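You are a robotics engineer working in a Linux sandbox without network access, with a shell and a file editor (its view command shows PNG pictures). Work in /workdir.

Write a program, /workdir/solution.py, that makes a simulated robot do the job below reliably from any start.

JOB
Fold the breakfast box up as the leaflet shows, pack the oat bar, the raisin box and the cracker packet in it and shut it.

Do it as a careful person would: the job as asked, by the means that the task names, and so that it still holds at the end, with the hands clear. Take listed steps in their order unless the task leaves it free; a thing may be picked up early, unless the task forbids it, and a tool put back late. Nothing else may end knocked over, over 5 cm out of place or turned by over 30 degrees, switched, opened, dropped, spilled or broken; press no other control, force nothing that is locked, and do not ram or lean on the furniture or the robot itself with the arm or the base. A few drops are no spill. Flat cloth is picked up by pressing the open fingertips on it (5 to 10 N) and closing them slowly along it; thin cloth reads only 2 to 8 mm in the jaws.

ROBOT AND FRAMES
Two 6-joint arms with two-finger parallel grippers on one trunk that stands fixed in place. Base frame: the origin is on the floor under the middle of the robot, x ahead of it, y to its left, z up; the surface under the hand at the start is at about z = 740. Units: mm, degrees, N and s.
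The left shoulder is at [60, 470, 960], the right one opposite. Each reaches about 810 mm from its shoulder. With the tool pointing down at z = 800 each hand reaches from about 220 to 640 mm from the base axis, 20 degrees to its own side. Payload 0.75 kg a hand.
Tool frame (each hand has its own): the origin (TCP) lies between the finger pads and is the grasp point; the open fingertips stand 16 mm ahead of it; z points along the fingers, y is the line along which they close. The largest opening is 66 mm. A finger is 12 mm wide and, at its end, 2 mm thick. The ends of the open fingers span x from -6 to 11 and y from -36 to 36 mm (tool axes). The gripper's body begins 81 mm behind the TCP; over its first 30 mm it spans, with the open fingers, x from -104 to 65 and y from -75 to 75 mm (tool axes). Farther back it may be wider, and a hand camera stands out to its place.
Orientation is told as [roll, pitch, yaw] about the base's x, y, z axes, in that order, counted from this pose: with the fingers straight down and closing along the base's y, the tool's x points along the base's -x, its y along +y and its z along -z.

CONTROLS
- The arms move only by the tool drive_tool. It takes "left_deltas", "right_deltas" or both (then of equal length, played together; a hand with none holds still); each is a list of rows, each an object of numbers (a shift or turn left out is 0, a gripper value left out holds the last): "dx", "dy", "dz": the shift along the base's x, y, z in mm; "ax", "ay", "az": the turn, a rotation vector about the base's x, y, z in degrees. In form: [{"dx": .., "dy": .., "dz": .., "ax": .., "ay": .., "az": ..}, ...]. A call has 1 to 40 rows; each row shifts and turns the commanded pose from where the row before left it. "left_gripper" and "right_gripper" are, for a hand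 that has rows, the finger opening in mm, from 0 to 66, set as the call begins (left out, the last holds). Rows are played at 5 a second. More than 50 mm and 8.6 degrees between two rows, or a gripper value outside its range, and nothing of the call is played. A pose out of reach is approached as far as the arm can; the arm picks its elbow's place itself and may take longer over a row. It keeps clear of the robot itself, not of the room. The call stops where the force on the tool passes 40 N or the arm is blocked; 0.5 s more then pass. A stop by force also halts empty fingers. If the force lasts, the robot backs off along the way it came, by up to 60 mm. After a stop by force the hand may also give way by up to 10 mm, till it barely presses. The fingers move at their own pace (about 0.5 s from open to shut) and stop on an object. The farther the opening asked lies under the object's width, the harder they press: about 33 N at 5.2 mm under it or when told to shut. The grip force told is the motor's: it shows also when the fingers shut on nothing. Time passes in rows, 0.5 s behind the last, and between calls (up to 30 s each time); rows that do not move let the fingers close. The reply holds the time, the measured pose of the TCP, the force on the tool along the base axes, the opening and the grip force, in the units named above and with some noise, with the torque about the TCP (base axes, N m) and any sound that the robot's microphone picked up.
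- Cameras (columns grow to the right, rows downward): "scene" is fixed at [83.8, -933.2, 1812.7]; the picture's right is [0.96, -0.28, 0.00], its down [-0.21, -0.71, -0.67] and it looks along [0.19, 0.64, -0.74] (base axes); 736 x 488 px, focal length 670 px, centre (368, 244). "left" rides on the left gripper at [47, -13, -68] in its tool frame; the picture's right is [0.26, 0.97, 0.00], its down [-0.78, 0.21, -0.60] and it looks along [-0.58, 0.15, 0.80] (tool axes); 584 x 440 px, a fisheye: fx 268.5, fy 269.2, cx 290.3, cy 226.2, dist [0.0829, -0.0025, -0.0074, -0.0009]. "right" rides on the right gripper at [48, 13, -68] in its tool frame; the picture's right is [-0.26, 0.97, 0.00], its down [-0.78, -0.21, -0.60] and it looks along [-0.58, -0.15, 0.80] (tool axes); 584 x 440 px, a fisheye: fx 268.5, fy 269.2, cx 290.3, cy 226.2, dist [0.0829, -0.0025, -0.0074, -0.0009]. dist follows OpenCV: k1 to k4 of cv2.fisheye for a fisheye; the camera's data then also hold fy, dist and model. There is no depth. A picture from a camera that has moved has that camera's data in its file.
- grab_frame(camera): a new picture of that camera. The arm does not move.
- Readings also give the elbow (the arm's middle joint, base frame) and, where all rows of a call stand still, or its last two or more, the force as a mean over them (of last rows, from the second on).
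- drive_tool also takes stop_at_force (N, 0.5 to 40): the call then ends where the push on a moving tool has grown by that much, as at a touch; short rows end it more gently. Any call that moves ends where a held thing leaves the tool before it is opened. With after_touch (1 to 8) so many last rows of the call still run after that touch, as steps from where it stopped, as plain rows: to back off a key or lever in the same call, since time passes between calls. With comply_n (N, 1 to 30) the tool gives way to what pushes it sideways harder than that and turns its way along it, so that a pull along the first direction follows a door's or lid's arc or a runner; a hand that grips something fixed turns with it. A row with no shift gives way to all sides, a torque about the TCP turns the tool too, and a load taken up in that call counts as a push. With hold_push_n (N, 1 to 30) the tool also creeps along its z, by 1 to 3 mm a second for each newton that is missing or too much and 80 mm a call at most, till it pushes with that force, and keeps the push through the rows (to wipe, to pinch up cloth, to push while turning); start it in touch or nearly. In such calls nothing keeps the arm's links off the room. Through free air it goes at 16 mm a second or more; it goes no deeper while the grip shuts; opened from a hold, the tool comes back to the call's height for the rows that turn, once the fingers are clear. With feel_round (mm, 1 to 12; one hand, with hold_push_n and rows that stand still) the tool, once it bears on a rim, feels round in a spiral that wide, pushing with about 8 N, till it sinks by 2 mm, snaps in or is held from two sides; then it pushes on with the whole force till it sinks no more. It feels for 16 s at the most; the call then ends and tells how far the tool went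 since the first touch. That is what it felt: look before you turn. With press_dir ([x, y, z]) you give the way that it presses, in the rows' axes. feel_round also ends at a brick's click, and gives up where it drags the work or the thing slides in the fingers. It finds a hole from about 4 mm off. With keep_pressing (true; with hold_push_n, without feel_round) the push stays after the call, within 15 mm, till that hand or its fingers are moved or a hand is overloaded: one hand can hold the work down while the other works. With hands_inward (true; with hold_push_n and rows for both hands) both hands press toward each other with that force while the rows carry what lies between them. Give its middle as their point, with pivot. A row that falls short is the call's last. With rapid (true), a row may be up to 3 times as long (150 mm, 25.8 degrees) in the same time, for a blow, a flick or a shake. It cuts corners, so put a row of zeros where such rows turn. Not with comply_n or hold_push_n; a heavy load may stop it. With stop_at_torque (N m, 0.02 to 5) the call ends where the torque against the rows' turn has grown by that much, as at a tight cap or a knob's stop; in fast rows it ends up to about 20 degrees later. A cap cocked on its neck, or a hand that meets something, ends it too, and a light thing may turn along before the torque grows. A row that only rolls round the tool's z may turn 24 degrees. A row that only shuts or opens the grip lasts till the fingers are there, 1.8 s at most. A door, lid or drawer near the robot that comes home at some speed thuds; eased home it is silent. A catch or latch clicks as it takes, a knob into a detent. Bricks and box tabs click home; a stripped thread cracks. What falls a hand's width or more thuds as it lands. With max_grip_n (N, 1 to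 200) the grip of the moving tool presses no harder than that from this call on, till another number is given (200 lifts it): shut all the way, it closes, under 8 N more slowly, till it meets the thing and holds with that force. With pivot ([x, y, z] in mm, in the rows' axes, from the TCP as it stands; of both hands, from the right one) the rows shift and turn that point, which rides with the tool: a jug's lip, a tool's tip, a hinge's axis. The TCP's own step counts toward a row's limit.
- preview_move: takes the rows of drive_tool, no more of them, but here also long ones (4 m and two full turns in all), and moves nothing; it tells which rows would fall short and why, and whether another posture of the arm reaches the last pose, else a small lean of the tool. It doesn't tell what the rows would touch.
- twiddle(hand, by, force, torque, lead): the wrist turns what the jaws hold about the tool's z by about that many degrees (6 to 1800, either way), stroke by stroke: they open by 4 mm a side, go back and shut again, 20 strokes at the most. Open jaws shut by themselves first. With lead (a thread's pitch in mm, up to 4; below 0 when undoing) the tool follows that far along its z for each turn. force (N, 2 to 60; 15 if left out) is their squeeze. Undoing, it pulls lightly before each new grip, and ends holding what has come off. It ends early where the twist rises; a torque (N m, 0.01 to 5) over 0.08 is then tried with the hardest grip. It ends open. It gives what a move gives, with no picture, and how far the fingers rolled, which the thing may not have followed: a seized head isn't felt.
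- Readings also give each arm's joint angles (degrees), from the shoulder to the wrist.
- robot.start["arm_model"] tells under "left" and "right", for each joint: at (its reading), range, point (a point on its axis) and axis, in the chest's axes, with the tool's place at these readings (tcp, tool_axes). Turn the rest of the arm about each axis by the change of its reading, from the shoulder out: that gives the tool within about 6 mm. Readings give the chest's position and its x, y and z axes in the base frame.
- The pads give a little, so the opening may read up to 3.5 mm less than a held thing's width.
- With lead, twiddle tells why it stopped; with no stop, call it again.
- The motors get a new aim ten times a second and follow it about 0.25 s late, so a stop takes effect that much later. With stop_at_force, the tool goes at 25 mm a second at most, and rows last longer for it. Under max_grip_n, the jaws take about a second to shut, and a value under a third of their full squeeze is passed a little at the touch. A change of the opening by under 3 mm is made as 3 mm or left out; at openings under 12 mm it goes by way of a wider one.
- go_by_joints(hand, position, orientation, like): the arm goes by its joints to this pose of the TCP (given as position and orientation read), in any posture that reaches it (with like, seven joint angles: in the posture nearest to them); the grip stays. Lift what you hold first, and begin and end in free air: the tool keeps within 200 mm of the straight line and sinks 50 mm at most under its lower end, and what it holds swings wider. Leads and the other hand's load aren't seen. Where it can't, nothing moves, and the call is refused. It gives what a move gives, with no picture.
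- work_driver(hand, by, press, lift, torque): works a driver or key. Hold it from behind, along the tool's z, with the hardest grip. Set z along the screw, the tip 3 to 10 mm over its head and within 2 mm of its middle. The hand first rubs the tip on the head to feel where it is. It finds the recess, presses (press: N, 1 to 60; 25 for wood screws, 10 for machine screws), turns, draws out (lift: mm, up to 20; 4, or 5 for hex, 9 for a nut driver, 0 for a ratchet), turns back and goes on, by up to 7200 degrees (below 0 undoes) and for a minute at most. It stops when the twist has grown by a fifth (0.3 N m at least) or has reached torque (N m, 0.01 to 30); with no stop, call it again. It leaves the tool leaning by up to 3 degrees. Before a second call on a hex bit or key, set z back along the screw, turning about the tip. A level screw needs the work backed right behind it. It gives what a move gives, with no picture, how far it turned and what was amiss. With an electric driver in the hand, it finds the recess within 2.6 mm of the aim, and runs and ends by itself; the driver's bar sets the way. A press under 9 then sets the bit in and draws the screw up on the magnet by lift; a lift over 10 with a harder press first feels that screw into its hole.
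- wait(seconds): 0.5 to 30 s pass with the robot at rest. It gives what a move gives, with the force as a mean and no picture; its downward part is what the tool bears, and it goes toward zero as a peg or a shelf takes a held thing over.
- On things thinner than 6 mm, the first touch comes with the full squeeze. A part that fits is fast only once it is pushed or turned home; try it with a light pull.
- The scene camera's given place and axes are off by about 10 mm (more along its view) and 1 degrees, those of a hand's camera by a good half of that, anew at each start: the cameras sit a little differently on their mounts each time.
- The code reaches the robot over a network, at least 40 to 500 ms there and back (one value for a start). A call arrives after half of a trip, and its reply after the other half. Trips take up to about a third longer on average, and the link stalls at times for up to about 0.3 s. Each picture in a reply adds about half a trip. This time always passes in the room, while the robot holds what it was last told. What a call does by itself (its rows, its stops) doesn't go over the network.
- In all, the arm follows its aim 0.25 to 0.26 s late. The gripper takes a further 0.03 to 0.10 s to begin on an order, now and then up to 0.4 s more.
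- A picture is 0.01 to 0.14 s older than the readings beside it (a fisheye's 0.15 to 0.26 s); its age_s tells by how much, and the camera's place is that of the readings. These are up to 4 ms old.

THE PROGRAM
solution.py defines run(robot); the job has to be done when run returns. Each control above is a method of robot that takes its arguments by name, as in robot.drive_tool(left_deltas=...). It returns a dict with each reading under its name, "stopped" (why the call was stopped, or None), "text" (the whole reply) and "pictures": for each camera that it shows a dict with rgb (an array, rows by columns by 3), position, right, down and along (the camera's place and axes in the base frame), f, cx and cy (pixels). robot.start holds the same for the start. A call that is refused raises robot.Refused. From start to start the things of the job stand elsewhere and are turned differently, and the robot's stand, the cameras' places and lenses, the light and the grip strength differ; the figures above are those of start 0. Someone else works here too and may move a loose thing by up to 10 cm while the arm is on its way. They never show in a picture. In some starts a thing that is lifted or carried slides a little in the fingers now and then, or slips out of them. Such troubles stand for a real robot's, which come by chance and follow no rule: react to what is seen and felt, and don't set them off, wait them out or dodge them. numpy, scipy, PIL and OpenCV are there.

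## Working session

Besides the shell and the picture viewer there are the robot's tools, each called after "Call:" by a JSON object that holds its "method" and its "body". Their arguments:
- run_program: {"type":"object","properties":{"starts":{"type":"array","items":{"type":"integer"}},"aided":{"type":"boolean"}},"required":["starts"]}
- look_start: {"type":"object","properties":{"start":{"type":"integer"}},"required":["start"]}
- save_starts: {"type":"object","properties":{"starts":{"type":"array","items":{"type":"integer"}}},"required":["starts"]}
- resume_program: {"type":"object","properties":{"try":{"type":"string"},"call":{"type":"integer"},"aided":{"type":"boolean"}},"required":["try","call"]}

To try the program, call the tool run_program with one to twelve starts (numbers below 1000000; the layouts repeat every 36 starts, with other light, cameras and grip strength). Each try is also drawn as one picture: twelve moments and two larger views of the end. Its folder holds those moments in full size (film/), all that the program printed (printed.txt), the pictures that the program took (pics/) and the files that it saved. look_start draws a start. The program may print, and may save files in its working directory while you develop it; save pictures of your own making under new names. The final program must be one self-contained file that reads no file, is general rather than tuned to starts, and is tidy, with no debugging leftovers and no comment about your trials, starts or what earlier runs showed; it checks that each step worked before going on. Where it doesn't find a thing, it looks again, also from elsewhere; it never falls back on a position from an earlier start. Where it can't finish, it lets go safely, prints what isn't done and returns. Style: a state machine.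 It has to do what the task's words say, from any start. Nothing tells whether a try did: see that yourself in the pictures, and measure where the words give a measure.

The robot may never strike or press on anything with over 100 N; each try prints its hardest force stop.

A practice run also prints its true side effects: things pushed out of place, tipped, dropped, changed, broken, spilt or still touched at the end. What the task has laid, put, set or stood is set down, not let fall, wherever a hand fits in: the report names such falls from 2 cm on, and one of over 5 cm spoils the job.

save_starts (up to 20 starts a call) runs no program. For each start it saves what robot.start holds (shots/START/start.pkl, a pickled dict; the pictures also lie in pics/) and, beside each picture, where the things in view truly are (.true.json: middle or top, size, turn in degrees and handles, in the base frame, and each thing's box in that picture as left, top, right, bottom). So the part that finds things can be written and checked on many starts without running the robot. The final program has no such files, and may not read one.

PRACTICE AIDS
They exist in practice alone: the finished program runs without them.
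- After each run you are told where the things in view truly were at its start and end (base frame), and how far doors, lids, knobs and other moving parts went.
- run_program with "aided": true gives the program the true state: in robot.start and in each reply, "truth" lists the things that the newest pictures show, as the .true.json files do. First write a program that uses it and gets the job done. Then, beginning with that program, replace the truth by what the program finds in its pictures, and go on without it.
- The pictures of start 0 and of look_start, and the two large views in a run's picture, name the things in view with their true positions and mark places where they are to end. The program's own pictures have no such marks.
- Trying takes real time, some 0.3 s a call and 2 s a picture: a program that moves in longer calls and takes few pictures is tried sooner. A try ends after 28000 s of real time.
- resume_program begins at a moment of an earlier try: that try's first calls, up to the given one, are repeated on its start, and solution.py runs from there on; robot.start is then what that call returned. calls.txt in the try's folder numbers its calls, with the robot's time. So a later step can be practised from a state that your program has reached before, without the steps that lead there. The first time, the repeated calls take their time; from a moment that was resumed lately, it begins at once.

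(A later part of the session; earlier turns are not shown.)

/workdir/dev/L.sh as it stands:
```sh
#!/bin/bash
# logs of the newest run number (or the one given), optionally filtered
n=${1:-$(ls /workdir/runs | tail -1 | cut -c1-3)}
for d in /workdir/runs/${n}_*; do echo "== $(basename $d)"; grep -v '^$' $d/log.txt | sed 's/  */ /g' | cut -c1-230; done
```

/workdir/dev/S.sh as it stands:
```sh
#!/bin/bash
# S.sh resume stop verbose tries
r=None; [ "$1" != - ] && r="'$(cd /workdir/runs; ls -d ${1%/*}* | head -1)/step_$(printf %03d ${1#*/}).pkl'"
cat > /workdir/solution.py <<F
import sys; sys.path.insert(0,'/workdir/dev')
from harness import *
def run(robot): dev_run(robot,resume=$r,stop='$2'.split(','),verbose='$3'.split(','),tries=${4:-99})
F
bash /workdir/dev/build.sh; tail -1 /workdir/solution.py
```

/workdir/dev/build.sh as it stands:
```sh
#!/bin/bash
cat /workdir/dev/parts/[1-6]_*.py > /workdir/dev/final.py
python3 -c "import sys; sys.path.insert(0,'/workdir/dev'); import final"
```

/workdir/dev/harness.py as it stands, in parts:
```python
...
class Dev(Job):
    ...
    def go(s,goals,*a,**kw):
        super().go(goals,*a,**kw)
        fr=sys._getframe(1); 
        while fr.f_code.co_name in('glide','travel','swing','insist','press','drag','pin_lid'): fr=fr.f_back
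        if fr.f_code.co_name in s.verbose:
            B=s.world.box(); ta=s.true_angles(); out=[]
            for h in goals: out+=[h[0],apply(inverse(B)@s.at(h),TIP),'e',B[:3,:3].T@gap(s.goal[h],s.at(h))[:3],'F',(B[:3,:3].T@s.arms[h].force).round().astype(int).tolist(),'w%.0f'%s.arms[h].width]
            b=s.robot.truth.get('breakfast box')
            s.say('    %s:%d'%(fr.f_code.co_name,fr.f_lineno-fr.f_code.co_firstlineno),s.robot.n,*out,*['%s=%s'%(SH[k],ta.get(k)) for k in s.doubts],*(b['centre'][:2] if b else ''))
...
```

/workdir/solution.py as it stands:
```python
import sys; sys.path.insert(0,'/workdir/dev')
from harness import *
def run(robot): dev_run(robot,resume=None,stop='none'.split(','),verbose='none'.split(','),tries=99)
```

View /workdir/pics/m.png

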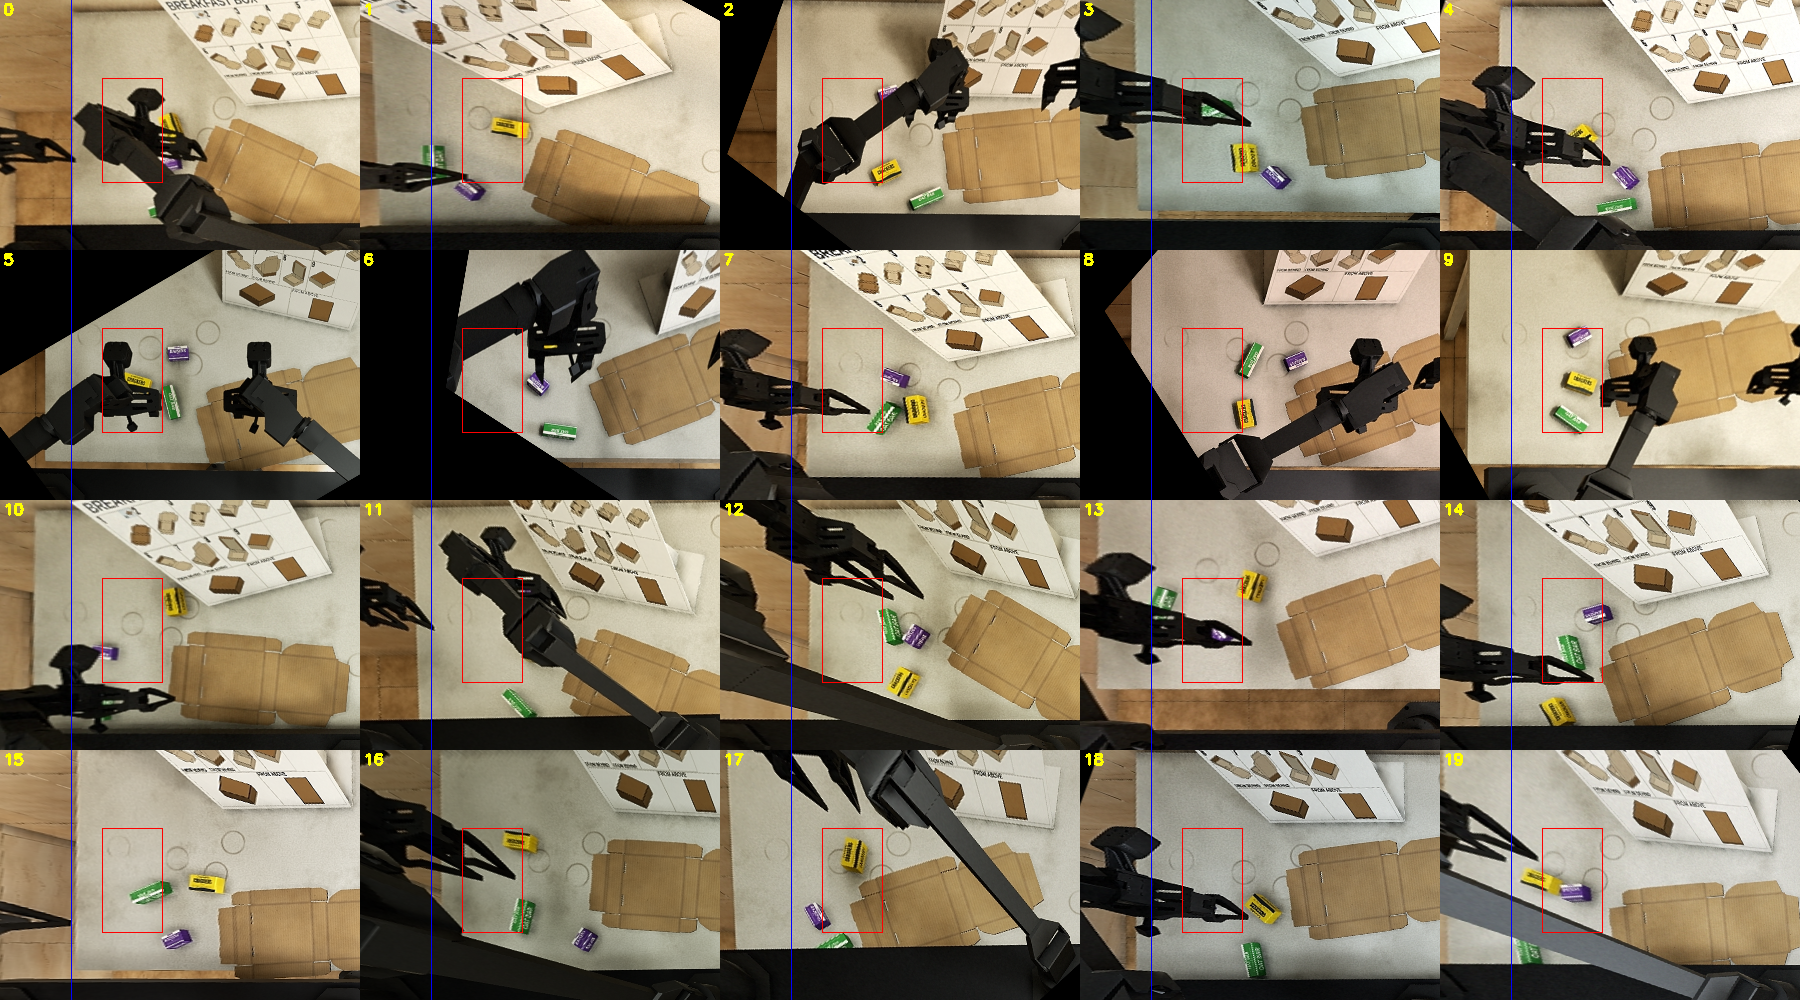

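```bash
cd /workdir; ls runs/096_start2/step_1* | tr '\n' ' '; sed -i "s/in('glide','travel','swing','insist','press','drag','pin_lid')/in('glide','travel','swing','insist','press','drag','pin_lid','bear')/" dev/harness.py; bash dev/S.sh 096_start2/103 ears sweep 2
```

```text
runs/096_start2/step_103.pkl runs/096_start2/step_129.pkl runs/096_start2/step_158.pkl runs/096_start2/step_195.pkl def run(robot): dev_run(robot,resume='096_start2/step_103.pkl',stop='ears'.split(','),verbose='sweep'.split(','),tries=2)
```

Call:
{"method": "resume_program", "body": {"try": "runs/096_start2", "call": 103, "aided": true}}

```text
start 2: the program ran to its end; ended at 223 s after 34 calls; force stops 0; side effects: none; picture: runs/097_start2/film.png
truly, at the start (base frame, mm): breakfast box middle [403.0, -248.0, 741.0], turned -174.0 degrees; oat bar middle [256.0, 19.0, 750.0], turned -67.0 degrees; breakfast box inside top [403.0, -250.0, 743.0], turned -174.0 degrees; raisin box middle [588.0, 141.0, 749.0], turned -73.0 degrees; cracker packet middle [338.0, 147.0, 750.0], turned -64.0 degrees; breakfast box inner wall middle [383.0, -69.0, 741.0], turned to 0.0 degrees (shut 90.0, open 0.0); breakfast box right side middle [283.0, -262.0, 741.0], turned to 0.0 degrees (shut 90.0, open 0.0); breakfast box wall top middle [386.0, -96.0, 741.0], turned to -0.0 degrees (shut 90.0, open 0.0); breakfast box front wall middle [389.0, -123.0, 741.0], turned to -0.0 degrees (shut 90.0, open 0.0); breakfast box right front ear middle [269.0, -135.0, 741.0], turned to -0.0 degrees (shut 90.0, open 0.0); breakfast box left side middle [523.0, -234.0, 741.0], turned to 0.0 degrees (shut 90.0, open 0.0); breakfast box back wall middle [417.0, -373.0, 741.0], turned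 to -0.0 degrees (shut 90.0, open 0.0); breakfast box right back ear middle [297.0, -386.0, 741.0], turned to 0.0 degrees (shut 90.0, open 0.0); breakfast box left front ear middle [509.0, -108.0, 741.0], turned to -0.0 degrees (shut 90.0, open 0.0); breakfast box left back ear middle [537.0, -359.0, 741.0], turned to 0.0 degrees (shut 90.0, open 0.0); leaflet middle [688.0, -190.0, 873.0], turned -90.0 degrees
truly, at the end (base frame, mm): breakfast box middle [404.0, -59.0, 741.0], turned -178.0 degrees; oat bar middle [492.0, 350.0, 750.0], turned 0.0 degrees; breakfast box inside top [404.0, -61.0, 743.0], turned -178.0 degrees; raisin box middle [588.0, 141.0, 749.0], turned -73.0 degrees; cracker packet middle [365.0, 340.0, 750.0], turned 1.0 degrees; breakfast box inner wall middle [397.0, 121.0, 742.0], turned to 0.2 degrees (shut 90.0, open 0.0); breakfast box wall top middle [398.0, 94.0, 742.0], turned to -0.1 degrees (shut 90.0, open 0.0); breakfast box lid middle [412.0, -305.0, 741.0], turned to -0.0 degrees (shut 90.0, open 0.0); breakfast box front wall middle [399.0, 66.0, 742.0], turned to 0.2 degrees (shut 90.0, open 0.0); breakfast box back wall middle [408.0, -185.0, 741.0], turned to 0.0 degrees (shut 90.0, open 0.0); breakfast box left lid wing middle [523.0, -305.0, 742.0], turned to 0.3 degrees (shut 90.0, open 0.0); breakfast box right lid wing middle [301.0, -312.0, 742.0], turned to 0.8 degrees (shut 90.0, open 0.0); breakfast box right front ear middle [279.0, 64.0, 745.0], turned to 0.0 degrees (shut 90.0, open 0.0); breakfast box left front ear middle [520.0, 72.0, 742.0], turned to 0.0 degrees (shut 90.0, open 0.0); breakfast box right back ear middle [288.0, -188.0, 745.0], turned to 0.1 degrees (shut 90.0, open 0.0); breakfast box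 left back ear middle [528.0, -180.0, 742.0], turned to 0.1 degrees (shut 90.0, open 0.0)
truly, parts that move: breakfast box inner wall turns from 90 (shut) to 0 (open) degrees: 0 at the start, 0 to 0.2 on the way, 0.2 at the end; breakfast box right side turns from 90 (shut) to 0 (open) degrees: 0 at the start, 0 to 9 on the way, 9 at the end; breakfast box wall top turns from 90 (shut) to 0 (open) degrees: -0 at the start, -0.2 to -0 on the way, -0.1 at the end; breakfast box front wall turns from 90 (shut) to 0 (open) degrees: -0 at the start, -0 to 0.3 on the way, 0.2 at the end; breakfast box right front ear turns from 90 (shut) to 0 (open) degrees: -0 at the start, -0 to -0 on the way, 0 at the end; breakfast box left side turns from 90 (shut) to 0 (open) degrees: 0 at the start, 0 to 0.1 on the way, 0.1 at the end; breakfast box back wall turns from 90 (shut) to 0 (open) degrees: -0 at the start, -0.1 to 0.1 on the way, 0 at the end; breakfast box right back ear turns from 90 (shut) to 0 (open) degrees: 0 at the start, 0 to 0.1 on the way, 0.1 at the end
Gave up (near side wall: 2 tries). Not done: the side walls, the ears, the front wall, moving the tray, the back wall, the lid's wings, the lid's flap, packing, shutting the lid.
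```

```bash
cd /workdir; bash dev/L.sh | cut -c1-150
```

```text
== 097_start2
SIDE_WALLS 103
 survey 106 t185 [406 -57 1.7] err [1.0 4.7 0.1] 300/305 ns 6/(7.1)
 > sweep near side
 sweep:16 111 r [-123 -41 68] e [2.3 -0.2 1.1] F [1, 2, 4] w60 ns=7.1 nfe=0.0 nbe=0.1 405.0 -62.0
 sweep:17 112 r [-123 -41 16.5] e [0.0 -0.3 1.0] F [2, 1, 4] w60 ns=7.1 nfe=0.0 nbe=0.1 405.0 -62.0
 sweep:18 113 r [-120 -40 6.3] e [-0.1 0.7 1.8] F [-4, -4, 3] w60 ns=7.1 nfe=0.0 nbe=0.1 405.0 -62.0
 sweep:19 114 r [-96 -38 25] e [8.8 2.0 3.0] F [0, -1, -7] w60 ns=9.0 nfe=0.0 nbe=0.1 406.0 -63.0
 sweep:19 115 r [-97 -37 25] e [8.0 3.0 3.7] F [4, 5, -5] w60 ns=9.0 nfe=0.0 nbe=0.1 406.0 -63.0
 sweep:19 116 r [-101 -38 25] e [3.9 2.2 3.2] F [4, 4, -4] w60 ns=9.0 nfe=0.0 nbe=0.1 406.0 -63.0
 sweep:19 117 r [-83 -39 37] e [4.4 1.9 1.5] F [-1, 0, -5] w60 ns=9.0 nfe=0.0 nbe=0.1 406.0 -63.0
 sweep:19 118 r [-83 -39 38] e [4.8 1.8 1.9] F [5, 4, -5] w60 ns=9.0 nfe=0.0 nbe=0.1 406.0 -63.0
 sweep:19 119 r [-85 -39 37] e [3.0 1.3 1.5] F [3, 4, -6] w60 ns=9.0 nfe=0.0 nbe=0.1 406.0 -63.0
 sweep:19 120 r [-60 -40 46] e [5.0 0.5 1.6] F [-4, -3, 1] w60 ns=9.0 nfe=0.0 nbe=0.1 406.0 -63.0
 sweep:19 121 r [-61 -39 46] e [3.9 1.4 2.0] F [-1, -2, 1] w60 ns=9.0 nfe=0.0 nbe=0.1 406.0 -63.0
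 sweep:19 122 r [-62 -39 46] e [2.3 1.9 1.9] F [-2, -2, 2] w60 ns=9.0 nfe=0.0 nbe=0.1 406.0 -63.0
 sweep:19 123 r [-46 -40 40] e [1.8 0.2 0.6] F [-6, -6, 2] w60 ns=9.0 nfe=0.0 nbe=0.1 406.0 -63.0
 sweep:19 124 r [-36 -42 30] e [1.2 -0.9 -1.2] F [-6, -6, 2] w60 ns=9.0 nfe=0.0 nbe=0.1 406.0 -63.0
 sweep:19 125 r [-31 -40 18.3] e [0.2 0.8 -2.8] F [-5, -6, 4] w60 ns=9.0 nfe=0.0 nbe=0.1 406.0 -63.0
 sweep:19 126 r [-30 -41 8.6] e [-1.6 0.2 -3.3] F [-5, -5, 4] w60 ns=9.0 nfe=0.0 nbe=0.1 406.0 -63.0
 sweep:19 127 r [-29 -41 8.6] e [-0.6 -0.5 -3.3] F [-4, -4, 1] w60 ns=9.0 nfe=0.0 nbe=0.1 406.0 -63.0
 sweep:19 128 r [-28 -41 9.1] e [-0.3 -0.4 -2.8] F [-3, -3, 0] w60 ns=9.0 nfe=0.0 nbe=0.1 406.0 -63.0
 sweep:21 129 r [-92 -38 75] e [-0.7 2.8 -1.6] F [5, 7, -4] w60 ns=9.0 nfe=0.0 nbe=0.1 406.0 -63.0
SIDE_WALLS 130
 survey 133 t217 [405 -54 2.1] err [1.0 5.2 0.0] 298/306 ns 8/(9.0) nfe -6/0.0
 > let_go
PRINT Gave up (near side wall: 2 tries). Not done: the side walls, the ears, the front wall, moving the tray, the back wall, the lid's wings, the lid'
END 137 t 223.1
```

```bash
cd /workdir; ls dev/parts; wc -l dev/parts/*; cat dev/build.sh; cat dev/S.sh; ls runs | tail -20
```

```text
1_geo.py
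2_box.py
3_vis.py
4_est.py
5_rig.py
6_job.py
  236 dev/parts/1_geo.py
  116 dev/parts/2_box.py
  216 dev/parts/3_vis.py
  155 dev/parts/4_est.py
  239 dev/parts/5_rig.py
  870 dev/parts/6_job.py
 1832 total
#!/bin/bash
cat /workdir/dev/parts/[1-6]_*.py > /workdir/dev/final.py
python3 -c "import sys; sys.path.insert(0,'/workdir/dev'); import final"
#!/bin/bash
# S.sh resume stop verbose tries
r=None; [ "$1" != - ] && r="'$(cd /workdir/runs; ls -d ${1%/*}* | head -1)/step_$(printf %03d ${1#*/}).pkl'"
cat > /workdir/solution.py <<F
import sys; sys.path.insert(0,'/workdir/dev')
from harness import *
def run(robot): dev_run(robot,resume=$r,stop='$2'.split(','),verbose='$3'.split(','),tries=${4:-99})
F
bash /workdir/dev/build.sh; tail -1 /workdir/solution.py
086_start5
087_start1
087_start7
087_start8
087_start9
088_start7
089_start7
090_start7
091_start7
092_start7
093_start7
094_start7
095_start1
096_start0
096_start2
096_start3
096_start4
096_start6
096_start9
097_start2
```

```bash
cd /workdir; cat dev/parts/1_geo.py dev/parts/2_box.py
```

```text
"""Folds the breakfast box as its leaflet shows, packs the three packets and shuts the lid.

The hand cameras fit a model of the box to their pictures. One estimate holds the box's place, its
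crease angles and the errors of both arms. The job is a state machine: each state looks at the
estimate, acts if its step is not yet done, and has the result measured before it hands on.
Units are mm, degrees and N.
"""
from collections import Counter, namedtuple

import cv2
import numpy as np
from scipy.spatial.transform import Rotation

TABLE = 740.0
CARD = 3.0
X, Y, Z = np.eye(3)
HANDS = ("left", "right")
OTHER = {"left": "right", "right": "left"}


class Setback(Exception):
    """A move did not go as planned: the hands withdraw and the state begins again."""


class GiveUp(Exception):
    """A step has failed too often."""


# ---------------------------------------------------------------- geometry

def sin(degrees):
    return np.sin(np.radians(degrees))


def cos(degrees):
    return np.cos(np.radians(degrees))


def bearing(vector):
    return np.degrees(np.arctan2(vector[1], vector[0]))


def wrap(degrees, period=360.0):
    return (degrees + period / 2) % period - period / 2


def unit(vector):
    return np.asarray(vector, float) / np.linalg.norm(vector)


def expm(vector):
    """Rotation matrix of a rotation vector."""
    return cv2.Rodrigues(np.radians(np.asarray(vector, float)))[0]


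def logm(matrix):
    """Rotation vector of a rotation matrix."""
    return Rotation.from_matrix(matrix).as_rotvec(degrees=True)


def rot(axis, degrees):
    return expm(np.asarray(axis, float) * degrees)


def pose(rotation=np.eye(3), position=(0, 0, 0)):
    matrix = np.eye(4)
    matrix[:3, :3] = rotation
    matrix[:3, 3] = position
    return matrix


def inverse(matrix):
    return pose(matrix[:3, :3].T, -matrix[:3, :3].T @ matrix[:3, 3])


def apply(matrix, points):
    return np.asarray(points, float) @ matrix[:3, :3].T + matrix[:3, 3]


def twist(six):
    """Pose of a shift and a rotation vector."""
    return pose(expm(six[3:]), six[:3])


def turn_about(point, axis, degrees):
    rotation = rot(axis, degrees)
    return pose(rotation, np.asarray(point, float) - rotation @ point)


def raised(matrix, height):
    return pose(position=height * Z) @ matrix


def on_table(x, y, yaw):
    return pose(rot(Z, yaw), (x, y, TABLE))


def gap(a, b):
    """Shift and rotation vector that lead from one pose to another."""
    return np.r_[b[:3, 3] - a[:3, 3], logm(b[:3, :3] @ a[:3, :3].T)]


def between(a, b, step, turn):
    """Poses on the straight way from a to b, without a."""
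    way = gap(a, b)
    count = max(1, int(np.ceil(max(np.linalg.norm(way[:3]) / step, np.linalg.norm(way[3:]) / turn))))
    return [pose(expm(way[3:] * share) @ a[:3, :3], a[:3, 3] + way[:3] * share)
            for share in np.arange(1, count + 1) / count]


def rectangle(place, length, width):
    corners = [(x * length / 2, y * width / 2, 0) for x, y in ((-1, -1), (1, -1), (1, 1), (-1, 1))]
    return apply(on_table(*place), corners)[:, :2]


def hull(points):
    return cv2.convexHull(np.asarray(points, np.float32))[:, 0]


def overlap(a, b):
    """Whether the convex hulls of two sets of flat points meet."""
    return cv2.intersectConvexConvex(hull(a), hull(b))[0] > 1.0


def climb(score, start, steps, halvings):
    """Pattern search for the highest score; returns the place and its score."""
    best, steps = np.array(start, float), np.array(steps, float)
    highest = score(best)
    for _ in range(halvings + 1):
        for _ in range(25):
            before = highest
            for move in np.vstack([np.diag(steps), -np.diag(steps)]):
                value = score(best + move)
                if value > highest:
                    best, highest = best + move, value
            if highest == before:
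                break
        steps /= 2
    return best, highest


# ---------------------------------------------------------------- the arms

UPPER_ARM = np.array([60.0, 0.0, 300.0])
FOREARM = 300.0
WRIST_TO_TOOL = 199.8
SIDE = {"left": -1.0, "right": 1.0}
JOINT_RANGE = np.array([[-175, 175], [-104, 70], [2, 178], [-175, 175], [-105, 126], [-175, 175]], float)
USUAL_JOINTS = np.array([45.0, 30.0, 85.0, 0.0, 60.0, 0.0])
STIFFNESS = np.array([200, 290, 230, 60, 100, 60]) * 1000 * np.radians(1) ** 2
TOOL_DOWN = np.diag([-1.0, 1.0, -1.0])
TIP = np.array([3.3, 0.0, 16.8])
OPEN = 66.0


def shoulder(hand):
    return np.array([60.0, -470.0 * SIDE[hand], 960.0])


def arm_frames(hand, q):
    """Points and axes of the six joints, and the tool's pose."""
    s = SIDE[hand]
    r0 = rot(Z, s * q[0])
    r1 = r0 @ rot(Y, q[1])
    elbow = shoulder(hand) + r1 @ UPPER_ARM
    r2 = r1 @ rot(Y, q[2])
    wrist = elbow + r2[:, 2] * FOREARM
    r3 = r2 @ rot(Z, s * q[3])
    r4 = r3 @ rot(Y, q[4])
    r5 = r4 @ rot(Z, s * q[5])
    points = np.array([shoulder(hand), shoulder(hand), elbow, wrist, wrist, wrist])
    axes = np.array([s * Z, r0[:, 1], r1[:, 1], s * r2[:, 2], r3[:, 1], s * r4[:, 2]])
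    return points, axes, pose(r5, wrist + r5[:, 2] * WRIST_TO_TOOL)


def forward(hand, q):
    return arm_frames(hand, q)[2]


def joints_for(hand, tool, near):
    """Joint angles, nearest to the given ones, for a tool pose; None out of reach."""
    s = SIDE[hand]
    wrist = tool[:3, 3] - WRIST_TO_TOOL * tool[:3, 2] - shoulder(hand)
    out, upper = np.hypot(wrist[0], wrist[1]), np.linalg.norm(UPPER_ARM)
    span = np.hypot(out, wrist[2])
    if span > upper + FOREARM - 0.5:
        return None
    bend = np.degrees(np.arccos((span ** 2 - upper ** 2 - FOREARM ** 2) / (2 * upper * FOREARM)))
    lift = np.degrees(np.arccos((span ** 2 + upper ** 2 - FOREARM ** 2) / (2 * upper * span)))
    offset = bearing(UPPER_ARM[::-2])
    q0, q1, q2 = bearing(wrist), bearing((wrist[2], out)) - lift - offset, bend + offset
    rest = (rot(Z, q0) @ rot(Y, q1 + q2)).T @ tool[:3, :3]
    q3, q4, q5 = bearing(rest[:, 2]), np.degrees(np.arccos(np.clip(rest[2, 2], -1, 1))), bearing(rest[2] * (-1, 1, 0))
    options = [np.array([s * q0, q1, q2, s * q3, q4, s * q5]),
               np.array([s * q0, q1, q2, s * q3 + 180, -q4, s * q5 + 180])]
    for q in options:
        q[3:] = near[3:] + wrap(q[3:] - near[3:])
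    return min(options, key=lambda q: np.abs(q - near).sum())


def joint_margin(q):
    return -99.0 if q is None else float(min((q - JOINT_RANGE[:, 0]).min(), (JOINT_RANGE[:, 1] - q).min()))


def weight_torques(hand, q):
    """Rough torques of gravity at shoulder and elbow, about 1 in a usual posture."""
    points, axes, tool = arm_frames(hand, q)
    masses = ((points[1] + points[2]) / 2, (points[2] + points[3]) / 2, points[3] + 90 * tool[:3, 2])
    levers = [sum(axes[j] @ np.cross(m - points[j], -Z) for m in masses[j - 1:]) for j in (1, 2)]
    return np.array([0, levers[0] / 900, levers[1] / 400, 0, 0, 0])


def frame(point, ahead, closing, finger=0.0):
    """Tool pose that points ahead and closes near the given line, its tip (at tool y = finger) on the point."""
    z = unit(ahead)
    y = unit(np.asarray(closing, float) - np.dot(closing, z) * z)
    rotation = np.column_stack([np.cross(y, z), y, z])
    return pose(rotation, np.asarray(point, float) - rotation @ (TIP + finger * Y))


def slanted(point, lean, closing, finger=0.0):
    """Tool pose whose fingers point down and, by the lean, toward +y."""
    return frame(point, (0, sin(lean), -cos(lean)), closing, finger)


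def facing(x, y, height, heading, lean, aside=0.0):
    """Tool pose over the table whose camera looks toward the heading."""
    return on_table(x, y, heading) @ frame(height * Z, (sin(lean), sin(aside), -cos(lean)), Y)


def seated(tool, width, height):
    """The pose moved up or down till the lowest corner of the fingertips is at this height."""
    corners = [(x, y, TIP[2]) for x in (-2, 8.5) for y in (-width / 2 - 2, width / 2 + 2)]
    return raised(tool, TABLE + height - apply(tool, corners)[:, 2].min())


# ---------------------------------------------------------------- the box
# Box frame: the origin lies under the middle of the floor, y points to the front wall, z up.
# "Near" parts lie at -x, toward the robot.

Panel = namedtuple("Panel", "parent point axis outline")


def box_panels():
    """Each panel with a point and the axis of its crease, and its outline in the flat blank."""
    def mirrored(half):
        return half + [(-x, y) for x, y in reversed(half)]

    panels = {
        "floor": Panel(None, (0, 0), X, mirrored([(96.5, -101.6), (96.5, 101.6)])),
        "front": Panel("floor", (0, 101.6), X, mirrored([(96.5, 101.6), (96.5, 149.7)])),
        "top": Panel("front", (0, 149.7), X, mirrored([(93.5, 149.7), (93.5, 156.2)])),
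        "inner": Panel("top", (0, 156.2), X, mirrored([(93, 156.2), (91.5, 201.5), (70, 201.5), (69, 203.8),
                                                       (37, 203.8), (36, 201.5)])),
        "back": Panel("floor", (0, -101.6), -X, mirrored([(95, -149.7), (95, -101.6)])),
        "lid": Panel("back", (0, -149.7), -X, mirrored([(91.7, -343.2), (91.7, -149.7)])),
        "tuck": Panel("lid", (0, -343.2), -X, mirrored([(74.5, -383), (86, -343.2)])),
    }
    side = [(96.5, -98.2), (144.8, -98.2), (144.8, 98.2), (96.5, 98.2)]
    front_ear = [(99, 98.2), (143.3, 98.2), (143.3, 136), (133, 156.4), (99, 156.4)]
    back_ear = [(99, -155.5), (133, -155.5), (143.3, -133), (143.3, -98.2), (99, -98.2)]
    wing = [(91.7, -337), (131.3, -322.5), (131.3, -201), (120, -180), (106, -163.5), (91.7, -157.5)]
    for end, s in ENDS.items():
        for name, parent, point, axis, outline in (("side", "floor", (s * 96.5, 0), -s * Y, side),
                                                   ("front ear", end + " side", (0, 98.2), X, front_ear),
                                                   ("back ear", end + " side", (0, -98.2), -X, back_ear),
                                                   ("wing", "lid", (s * 91.7, 0), -s * Y, wing)):
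            panels[f"{end} {name}"] = Panel(parent, point, axis, [(s * x, y) for x, y in outline][::s])
    return panels


def half_planes(outline):
    corners = hull(outline).astype(float)
    along = np.roll(corners, -1, 0) - corners
    normals = np.stack([along[:, 1], -along[:, 0]], 1) / np.linalg.norm(along, axis=1)[:, None]
    return np.column_stack([normals, (normals * corners).sum(1)])


def sides_of(name):
    corners = np.array(PANELS[name].outline, float)
    return zip(corners, np.roll(corners, -1, 0))


def outline_points(spacing=25.0):
    """Each panel's outline as a chain of points: their panel's index and their place in the blank."""
    rows = np.array([(index, *point, CARD / 2) for index, name in enumerate(NAMES) for a, b in sides_of(name)
                     for point in np.linspace(a, b, int(np.linalg.norm(b - a) / spacing) + 1, endpoint=False)])
    return rows[:, 0].astype(int), rows[:, 1:]


def rim_points(spacing=7.0):
    """Points along the panels' edges: their panel's index, their place in the blank and the outward direction."""
    rows = []
    for index, name in enumerate(NAMES):
        for a, b in sides_of(name):
            length = np.linalg.norm(b - a)
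            along, count = (b - a) / length, int((length - 3) / spacing + 0.5)
            for k in range(count):
                rows.append([index, *(a + along * (1.5 + (length - 3) * (k + 0.5) / count)), 0, along[1], -along[0], 0])
    rows = np.array(rows)
    return rows[:, 0].astype(int), rows[:, 1:4], rows[:, 4:]


ENDS = {"near": -1, "far": 1}
PANELS = box_panels()
NAMES = list(PANELS)
CREASES = NAMES[1:]
BORDERS = [half_planes(panel.outline) for panel in PANELS.values()]
OUTLINE_PANEL, OUTLINE_POINT = outline_points()
OUTLINE_STARTS = np.flatnonzero(np.diff(OUTLINE_PANEL)) + 1
RIM_PANEL, RIM_POINT, RIM_OUT = rim_points()


def panel_poses(angles):
    """Pose of each panel, from the flat blank to the box frame, in the order of NAMES."""
    poses = [np.eye(4)]
    for name in CREASES:
        panel = PANELS[name]
        fold = turn_about(np.r_[panel.point, CARD / 2], panel.axis, angles.get(name, 0.0))
        poses.append(poses[NAMES.index(panel.parent)] @ fold)
    return np.array(poses)


def carry(poses, points):
    return np.einsum("nij,nj->ni", poses[:, :3, :3], points) + poses[:, :3, 3]


def box_outline(angles):
    return carry(panel_poses(angles)[OUTLINE_PANEL], OUTLINE_POINT)


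def crease_frame(name, station):
    """Frame on a crease of the flat blank: x toward the flap's free edge, z up."""
    panel = PANELS[name]
    out = np.cross(Z, panel.axis)
    return pose(np.column_stack([out, np.cross(Z, out), Z]), np.r_[panel.point, 0] + station * abs(panel.axis))


def first_hit(poses, eye, targets):
    """Where rays from the eye first meet card, as a share of the way to their targets."""
    share = np.full(len(targets), np.inf)
    for panel, border in zip(poses, BORDERS):
        start, ends = apply(inverse(panel), eye), apply(inverse(panel), targets)
        for face in (0.0, CARD):
            rise = ends[:, 2] - start[2]
            s = (face - start[2]) / np.where(abs(rise) < 1e-9, 1e-9, rise)
            flat = start[:2] + s[:, None] * (ends[:, :2] - start[:2])
            hit = (s > 0) & (s < share) & (flat @ border[:, :2].T < border[:, 2]).all(1)
            share[hit] = s[hit]
    return share
```

```bash
cd /workdir; cat dev/parts/3_vis.py
```

```text
# ---------------------------------------------------------------- pictures

MOUNT = {hand: pose(Rotation.from_matrix([[-0.257 * s, -0.776, -0.577],
                                          [0.966, -0.206 * s, -0.153 * s],
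                                          [0.0, -0.597, 0.802]]).as_matrix(), (47.3, 11.8 * s, -68.3))
         for hand, s in SIDE.items()}


class Picture:
    """A hand camera's picture, with its lens, its colours and the arm's joint readings."""

    def __init__(self, data, hand, joints, opening):
        self.hand, self.joints = hand, joints
        self.focal = np.array([data["f"], data.get("fy", data["f"])], float)
        self.centre = np.array([data["cx"], data["cy"]], float)
        self.dist = data["dist"]
        smooth = cv2.GaussianBlur(np.asarray(data["rgb"], np.float32), (0, 0), 0.8)
        self.size = np.array(smooth.shape[1::-1])
        self.light = smooth.mean(2)
        bright = np.percentile(self.light, 90)
        self.dark = 0.27 * bright
        red, yellow = np.moveaxis(np.log((smooth[..., :2] + 4) / (smooth[..., 1:] + 4)), 2, 0)
        self.gripper, off_table = self.masks(opening)
        table = (self.light > 2 * self.dark) & (abs(red) < 0.4) & (yellow > -0.25) & ~self.gripper
        table &= red + yellow < np.percentile((red + yellow)[table], 4) + 0.2
        self.red, self.yellow = red - np.median(red[table]), yellow - np.median(yellow[table])
        tint = self.red + self.yellow
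        self.brown = tint - 0.26 * np.maximum(0, np.log(bright / (self.light + 4)))
        coloured = np.any([packet.colour(self.red, self.yellow) > 2 for packet in PACKETS.values()], 0)
        self.hidden = (self.light < self.dark) & (tint < 0.55) | (self.light < 9) | self.gripper
        self.hidden |= cv2.dilate(coloured.astype(np.uint8), np.ones((5, 5))) > 0
        shade = np.log(self.light + 6)
        # The room's floor has nearly the card's colour, but it is paler.
        pale = shade - np.median(shade[table]) - 1.5 * (tint - 0.5)
        most = np.where(off_table, np.clip((-0.17 - pale) / 0.12, -0.3, 1), 1)
        card = np.clip((self.brown - 0.23) / 0.12, -1, most) * ~self.hidden
        self.card = cv2.resize(card.astype(np.float32), None, fx=0.5, fy=0.5, interpolation=cv2.INTER_AREA)
        slope = np.hypot(cv2.Sobel(shade, -1, 1, 0), cv2.Sobel(shade, -1, 0, 1)) / 8
        near_hidden = cv2.dilate(self.hidden.astype(np.uint8), np.ones((5, 5))) > 0
        self.lines = cv2.GaussianBlur((np.minimum(slope / 0.08, 1) - 0.4) * ~near_hidden, (0, 0), 1.2)

    def masks(self, opening):
        """The pixels that show the glossy roots of the fingers, and those that may look past the table's near edge."""
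        columns, rows = self.size
        rays = self.rays(np.mgrid[2:columns:4, 2:rows:4].T)

        def on_plane(camera, axis, level):
            ways = rays @ camera[:3, :3].T
            return camera[:3, 3] + ways * (level - camera[axis, 3]) / np.minimum(ways[..., [axis]], -1e-3)

        seen = on_plane(MOUNT[self.hand], 0, TIP[0])
        gripper = (seen[..., 2] < 2) & (abs(seen[..., 1]) > opening / 2 - 6)
        off_table = on_plane(forward(self.hand, self.joints) @ MOUNT[self.hand], 2, TABLE)[..., 0] < 320
        return [cv2.resize(mask.astype(np.uint8), (columns, rows), interpolation=cv2.INTER_NEAREST) > 0
                for mask in (gripper, off_table)]

    def bend(self, angle):
        k, square = self.dist, angle ** 2
        return 1 + square * (k[0] + square * (k[1] + square * (k[2] + square * k[3])))

    def project(self, points):
        """Pixels of points given in the camera's frame."""
        radius = np.hypot(points[..., 0], points[..., 1]) + 1e-9
        angle = np.minimum(np.arctan2(radius, points[..., 2]), 1.5)
        return points[..., :2] * (angle * self.bend(angle) / radius)[..., None] * self.focal + self.centre

    def rays(self, pixels):
        """Unit rays through pixels, in the camera's frame."""
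        flat = (np.asarray(pixels, float) - self.centre) / self.focal
        angle = bent = np.linalg.norm(flat, axis=-1) + 1e-9
        for _ in range(8):
            angle = bent / self.bend(angle)
        return np.concatenate([flat * (np.sin(angle) / bent)[..., None], np.cos(angle)[..., None]], -1)


def sample(image, pixels, outside=0.0):
    pixels = pixels.astype(np.float32)
    return cv2.remap(image.astype(np.float32), pixels[..., 0], pixels[..., 1], cv2.INTER_LINEAR,
                     borderMode=cv2.BORDER_CONSTANT, borderValue=outside)


def covered(evidence, outlines):
    """Sum of the evidence that lies under any of the outlines."""
    canvas = np.zeros(evidence.shape, np.uint8)
    for outline in outlines:
        cv2.fillPoly(canvas, [np.round(outline * 16).astype(np.int32)], 1, shift=4)
    return cv2.mean(evidence, canvas)[0] * cv2.countNonZero(canvas)


def card_covered(picture, points):
    """How well the box's outline, given in the camera's frame, covers the card in the picture."""
    return covered(picture.card, np.split(picture.project(points) / 2 - 0.25, OUTLINE_STARTS))


def rim_shown(picture, camera, angles, name):
    """How well lines in the picture follow the raised edges of a panel, for a camera in the box frame."""
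    poses, index = panel_poses(angles), NAMES.index(name)
    points = apply(poses[index], RIM_POINT[RIM_PANEL == index] + Z * CARD / 2)
    seen = (points[:, 2] > 15) & (first_hit(poses, camera[:3, 3], points) > 0.98)
    return float(sample(picture.lines, picture.project(apply(inverse(camera), points))[None])[0] @ seen)


def silhouette(picture, camera, angles):
    """Rim points that a camera in the box frame sees against the table: panel, point, pixel, outward normal."""
    poses = panel_poses(angles)
    each, eye, to_camera = poses[RIM_PANEL], camera[:3, 3], inverse(camera)
    out, face = np.einsum("nij,nj->ni", each[:, :3, :3], RIM_OUT), each[:, :3, 2]
    to_eye = eye - carry(each, RIM_POINT + Z * CARD / 2)
    distance = np.linalg.norm(to_eye, axis=1)
    upper = ((to_eye * face).sum(1) > 0) != ((to_eye * out).sum(1) > 0)
    points = RIM_POINT + np.outer(upper, Z * CARD)
    place = carry(each, points)
    pixels = picture.project(apply(to_camera, place))
    along = picture.project(apply(to_camera, place + np.cross(face, out))) - pixels
    normals = np.stack([along[:, 1], -along[:, 0]], 1) / (np.linalg.norm(along, axis=1)[:, None] + 1e-9)
    within = picture.project(apply(to_camera, carry(each, RIM_POINT - 3 * RIM_OUT + Z * CARD / 2)))
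    normals *= np.sign(((pixels - within) * normals).sum(1))[:, None]
    keep = (pixels > 6).all(1) & (pixels < picture.size - 6).all(1) & (apply(to_camera, place)[:, 2] > 20)
    keep &= first_hit(poses, eye, place) > 1 - 4.0 / distance
    for offset in (5.0, 2.0):
        keep &= np.isinf(first_hit(poses, eye, eye + picture.rays(pixels + offset * normals) @ camera[:3, :3].T))
    return RIM_PANEL[keep], points[keep], pixels[keep], normals[keep]


def find_edges(picture, camera, angles, reach, panels):
    """Match the silhouette of these panels in the picture: panel, point, found pixel, normal."""
    seen = silhouette(picture, camera, angles)
    wanted = np.isin(seen[0], [NAMES.index(name) for name in panels])
    panel, points, pixels, normals = (part[wanted] for part in seen)
    if not len(panel):
        return panel, points, pixels, normals
    steps = np.arange(-reach - 4, reach + 4.01, 0.5)
    line = pixels[:, None] + steps[None, :, None] * normals[:, None]
    clear = cv2.dilate(sample(picture.hidden, line, 1.0), np.ones((1, 17))) < 0.5
    kernel = np.array([[1, 1, 1, 1, 1, 0.5, 0, -0.5, -1, -1, -1, -1, -1]], np.float32) / 5.5
    fall = cv2.filter2D(sample(np.minimum(picture.brown, 0.7), line), -1, kernel)
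    rise = -cv2.filter2D(np.log(sample(picture.light, line) + 4), -1, kernel)
    score = np.where(clear & (fall > 0.08), fall + 0.3 * np.clip(rise, -0.2, 0.8), 0)
    score[:, :8] = score[:, -8:] = 0
    best = np.argmax(score * (1 - 0.4 * (steps / (reach + 4)) ** 2), 1).clip(1, len(steps) - 2)
    before, peak, after = (score[np.arange(len(best)), best + k] for k in (-1, 0, 1))
    good = (peak > 0.15) & (before > 0) & (after > 0)
    shift = steps[best] + 0.5 * np.clip(0.5 * (before - after) / np.minimum(before - 2 * peak + after, -1e-4), -1, 1)
    return panel[good], points[good], (pixels + shift[:, None] * normals)[good], normals[good]


def edge_errors(picture, camera, angles, edges):
    panel, points, pixels, normals = edges
    seen = picture.project(apply(inverse(camera), carry(panel_poses(angles)[panel], points)))
    return ((seen - pixels) * normals).sum(1)


# ---------------------------------------------------------------- the packets
# A packet's berth lies in the box frame. Along one long side its print has a plain band, white (1) or dark (-1).
# Its colour is told from log(red / green) and log(green / blue): 1 and more where a pixel has some of it.

Packet = namedtuple("Packet", "length width height berth band colour")
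PACKETS = {
    "oat bar": Packet(105, 36, 20, (0, -52, 0), 1, lambda red, yellow: np.minimum(-red / 0.15, yellow / 0.06)),
    "cracker packet": Packet(85, 50, 20, (-31, 30, 90), -1, lambda red, yellow: np.minimum.reduce(
        [(yellow - 2.6 * red) / 0.25, yellow / 0.35, (red + 0.2) / 0.05])),
    "raisin box": Packet(62, 42, 19, (38, 25, 90), 1, lambda red, yellow: np.minimum(red / 0.05, -yellow / 0.17)),
}
PLAIN_BAND = 0.21


def coloured_faces(packet, eye):
    """Outlines of the packet's coloured faces that an eye in the packet's frame sees."""
    x, y, z = packet.length / 2, packet.width / 2, packet.height
    band, near_x, near_y = y - PLAIN_BAND * packet.width, np.copysign(x, eye[0]), np.copysign(y, eye[1])
    faces = [[(-x, -y, z), (x, -y, z), (x, band, z), (-x, band, z)]]
    if abs(eye[0]) > x:
        faces.append([(near_x, -y, 0), (near_x, y, 0), (near_x, y, z), (near_x, -y, z)])
    if abs(eye[1]) > y:
        faces.append([(-x, near_y, 0), (x, near_y, 0), (x, near_y, z), (-x, near_y, z)])
    return np.linspace(faces, np.roll(faces, -1, 1), 3, endpoint=False, axis=2).reshape(len(faces), -1, 3)


def print_shown(picture, camera, packet, place):
    """How much the picture looks like the packet's plain band and its large lettering where those would lie."""
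    points = [[(along * packet.length, across * packet.width, packet.height) for along in np.linspace(-0.3, 0.3, 40)]
              for across in (0.41, 0.12 * packet.band, 0.2 * packet.band)]
    shade = np.log(6 + sample(picture.light, picture.project(apply(inverse(camera) @ on_table(*place), points)), 100.0))
    return packet.band * np.median(shade[0]) + 3 * shade[1:].std(1).mean()


def find_packet(picture, camera, packet):
    """The packet's place on the table and how well it fits there (1 at best, 0 if it is not seen)."""
    colour = packet.colour(picture.red, picture.yellow) * (picture.light > 10) * ~picture.gripper
    mask = cv2.morphologyEx((colour > 1).astype(np.uint8), cv2.MORPH_OPEN, np.ones((2, 2)))
    mask = cv2.morphologyEx(mask, cv2.MORPH_CLOSE, np.ones((3, 3)))
    unknown = picture.gripper | (picture.light < 0.5 * picture.dark)
    evidence = np.where(mask, 1, np.where(unknown, -0.2, -0.7)).astype(np.float32)
    joined, found = cv2.dilate(mask, np.ones((9, 9))), []
    for contour in cv2.findContours(joined, cv2.RETR_EXTERNAL, cv2.CHAIN_APPROX_SIMPLE)[0]:
        blob = cv2.drawContours(np.zeros_like(mask), [contour], 0, 1, -1) * mask > 0
        if (colour[blob] > 2).sum() < 60:
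            continue
        rays = picture.rays(hull(np.argwhere(blob)[:, ::-1])) @ camera[:3, :3].T
        if rays[:, 2].max() > -0.3:
            continue
        flat = camera[:2, 3] + rays[:, :2] * ((TABLE + packet.height / 2 - camera[2, 3]) / rays[:, 2:])
        middle, sides, yaw = cv2.minAreaRect(flat.astype(np.float32))
        if not 0.4 < sides[0] * sides[1] / (packet.length * packet.width) < 3:
            continue

        def score(place):
            seen_from = inverse(on_table(*place)) @ camera
            faces = coloured_faces(packet, seen_from[:3, 3])
            return covered(evidence, picture.project(apply(inverse(seen_from), faces))) / blob.sum()

        fits = [climb(score, (*middle, yaw + turn), (4, 4, 8), 3) for turn in (0, 90, 180, 270)]
        found.append(max(fits, key=lambda fit: fit[1] + 0.15 * print_shown(picture, camera, packet, fit[0])))
    return max(found, key=lambda entry: entry[1], default=(None, 0.0))
```

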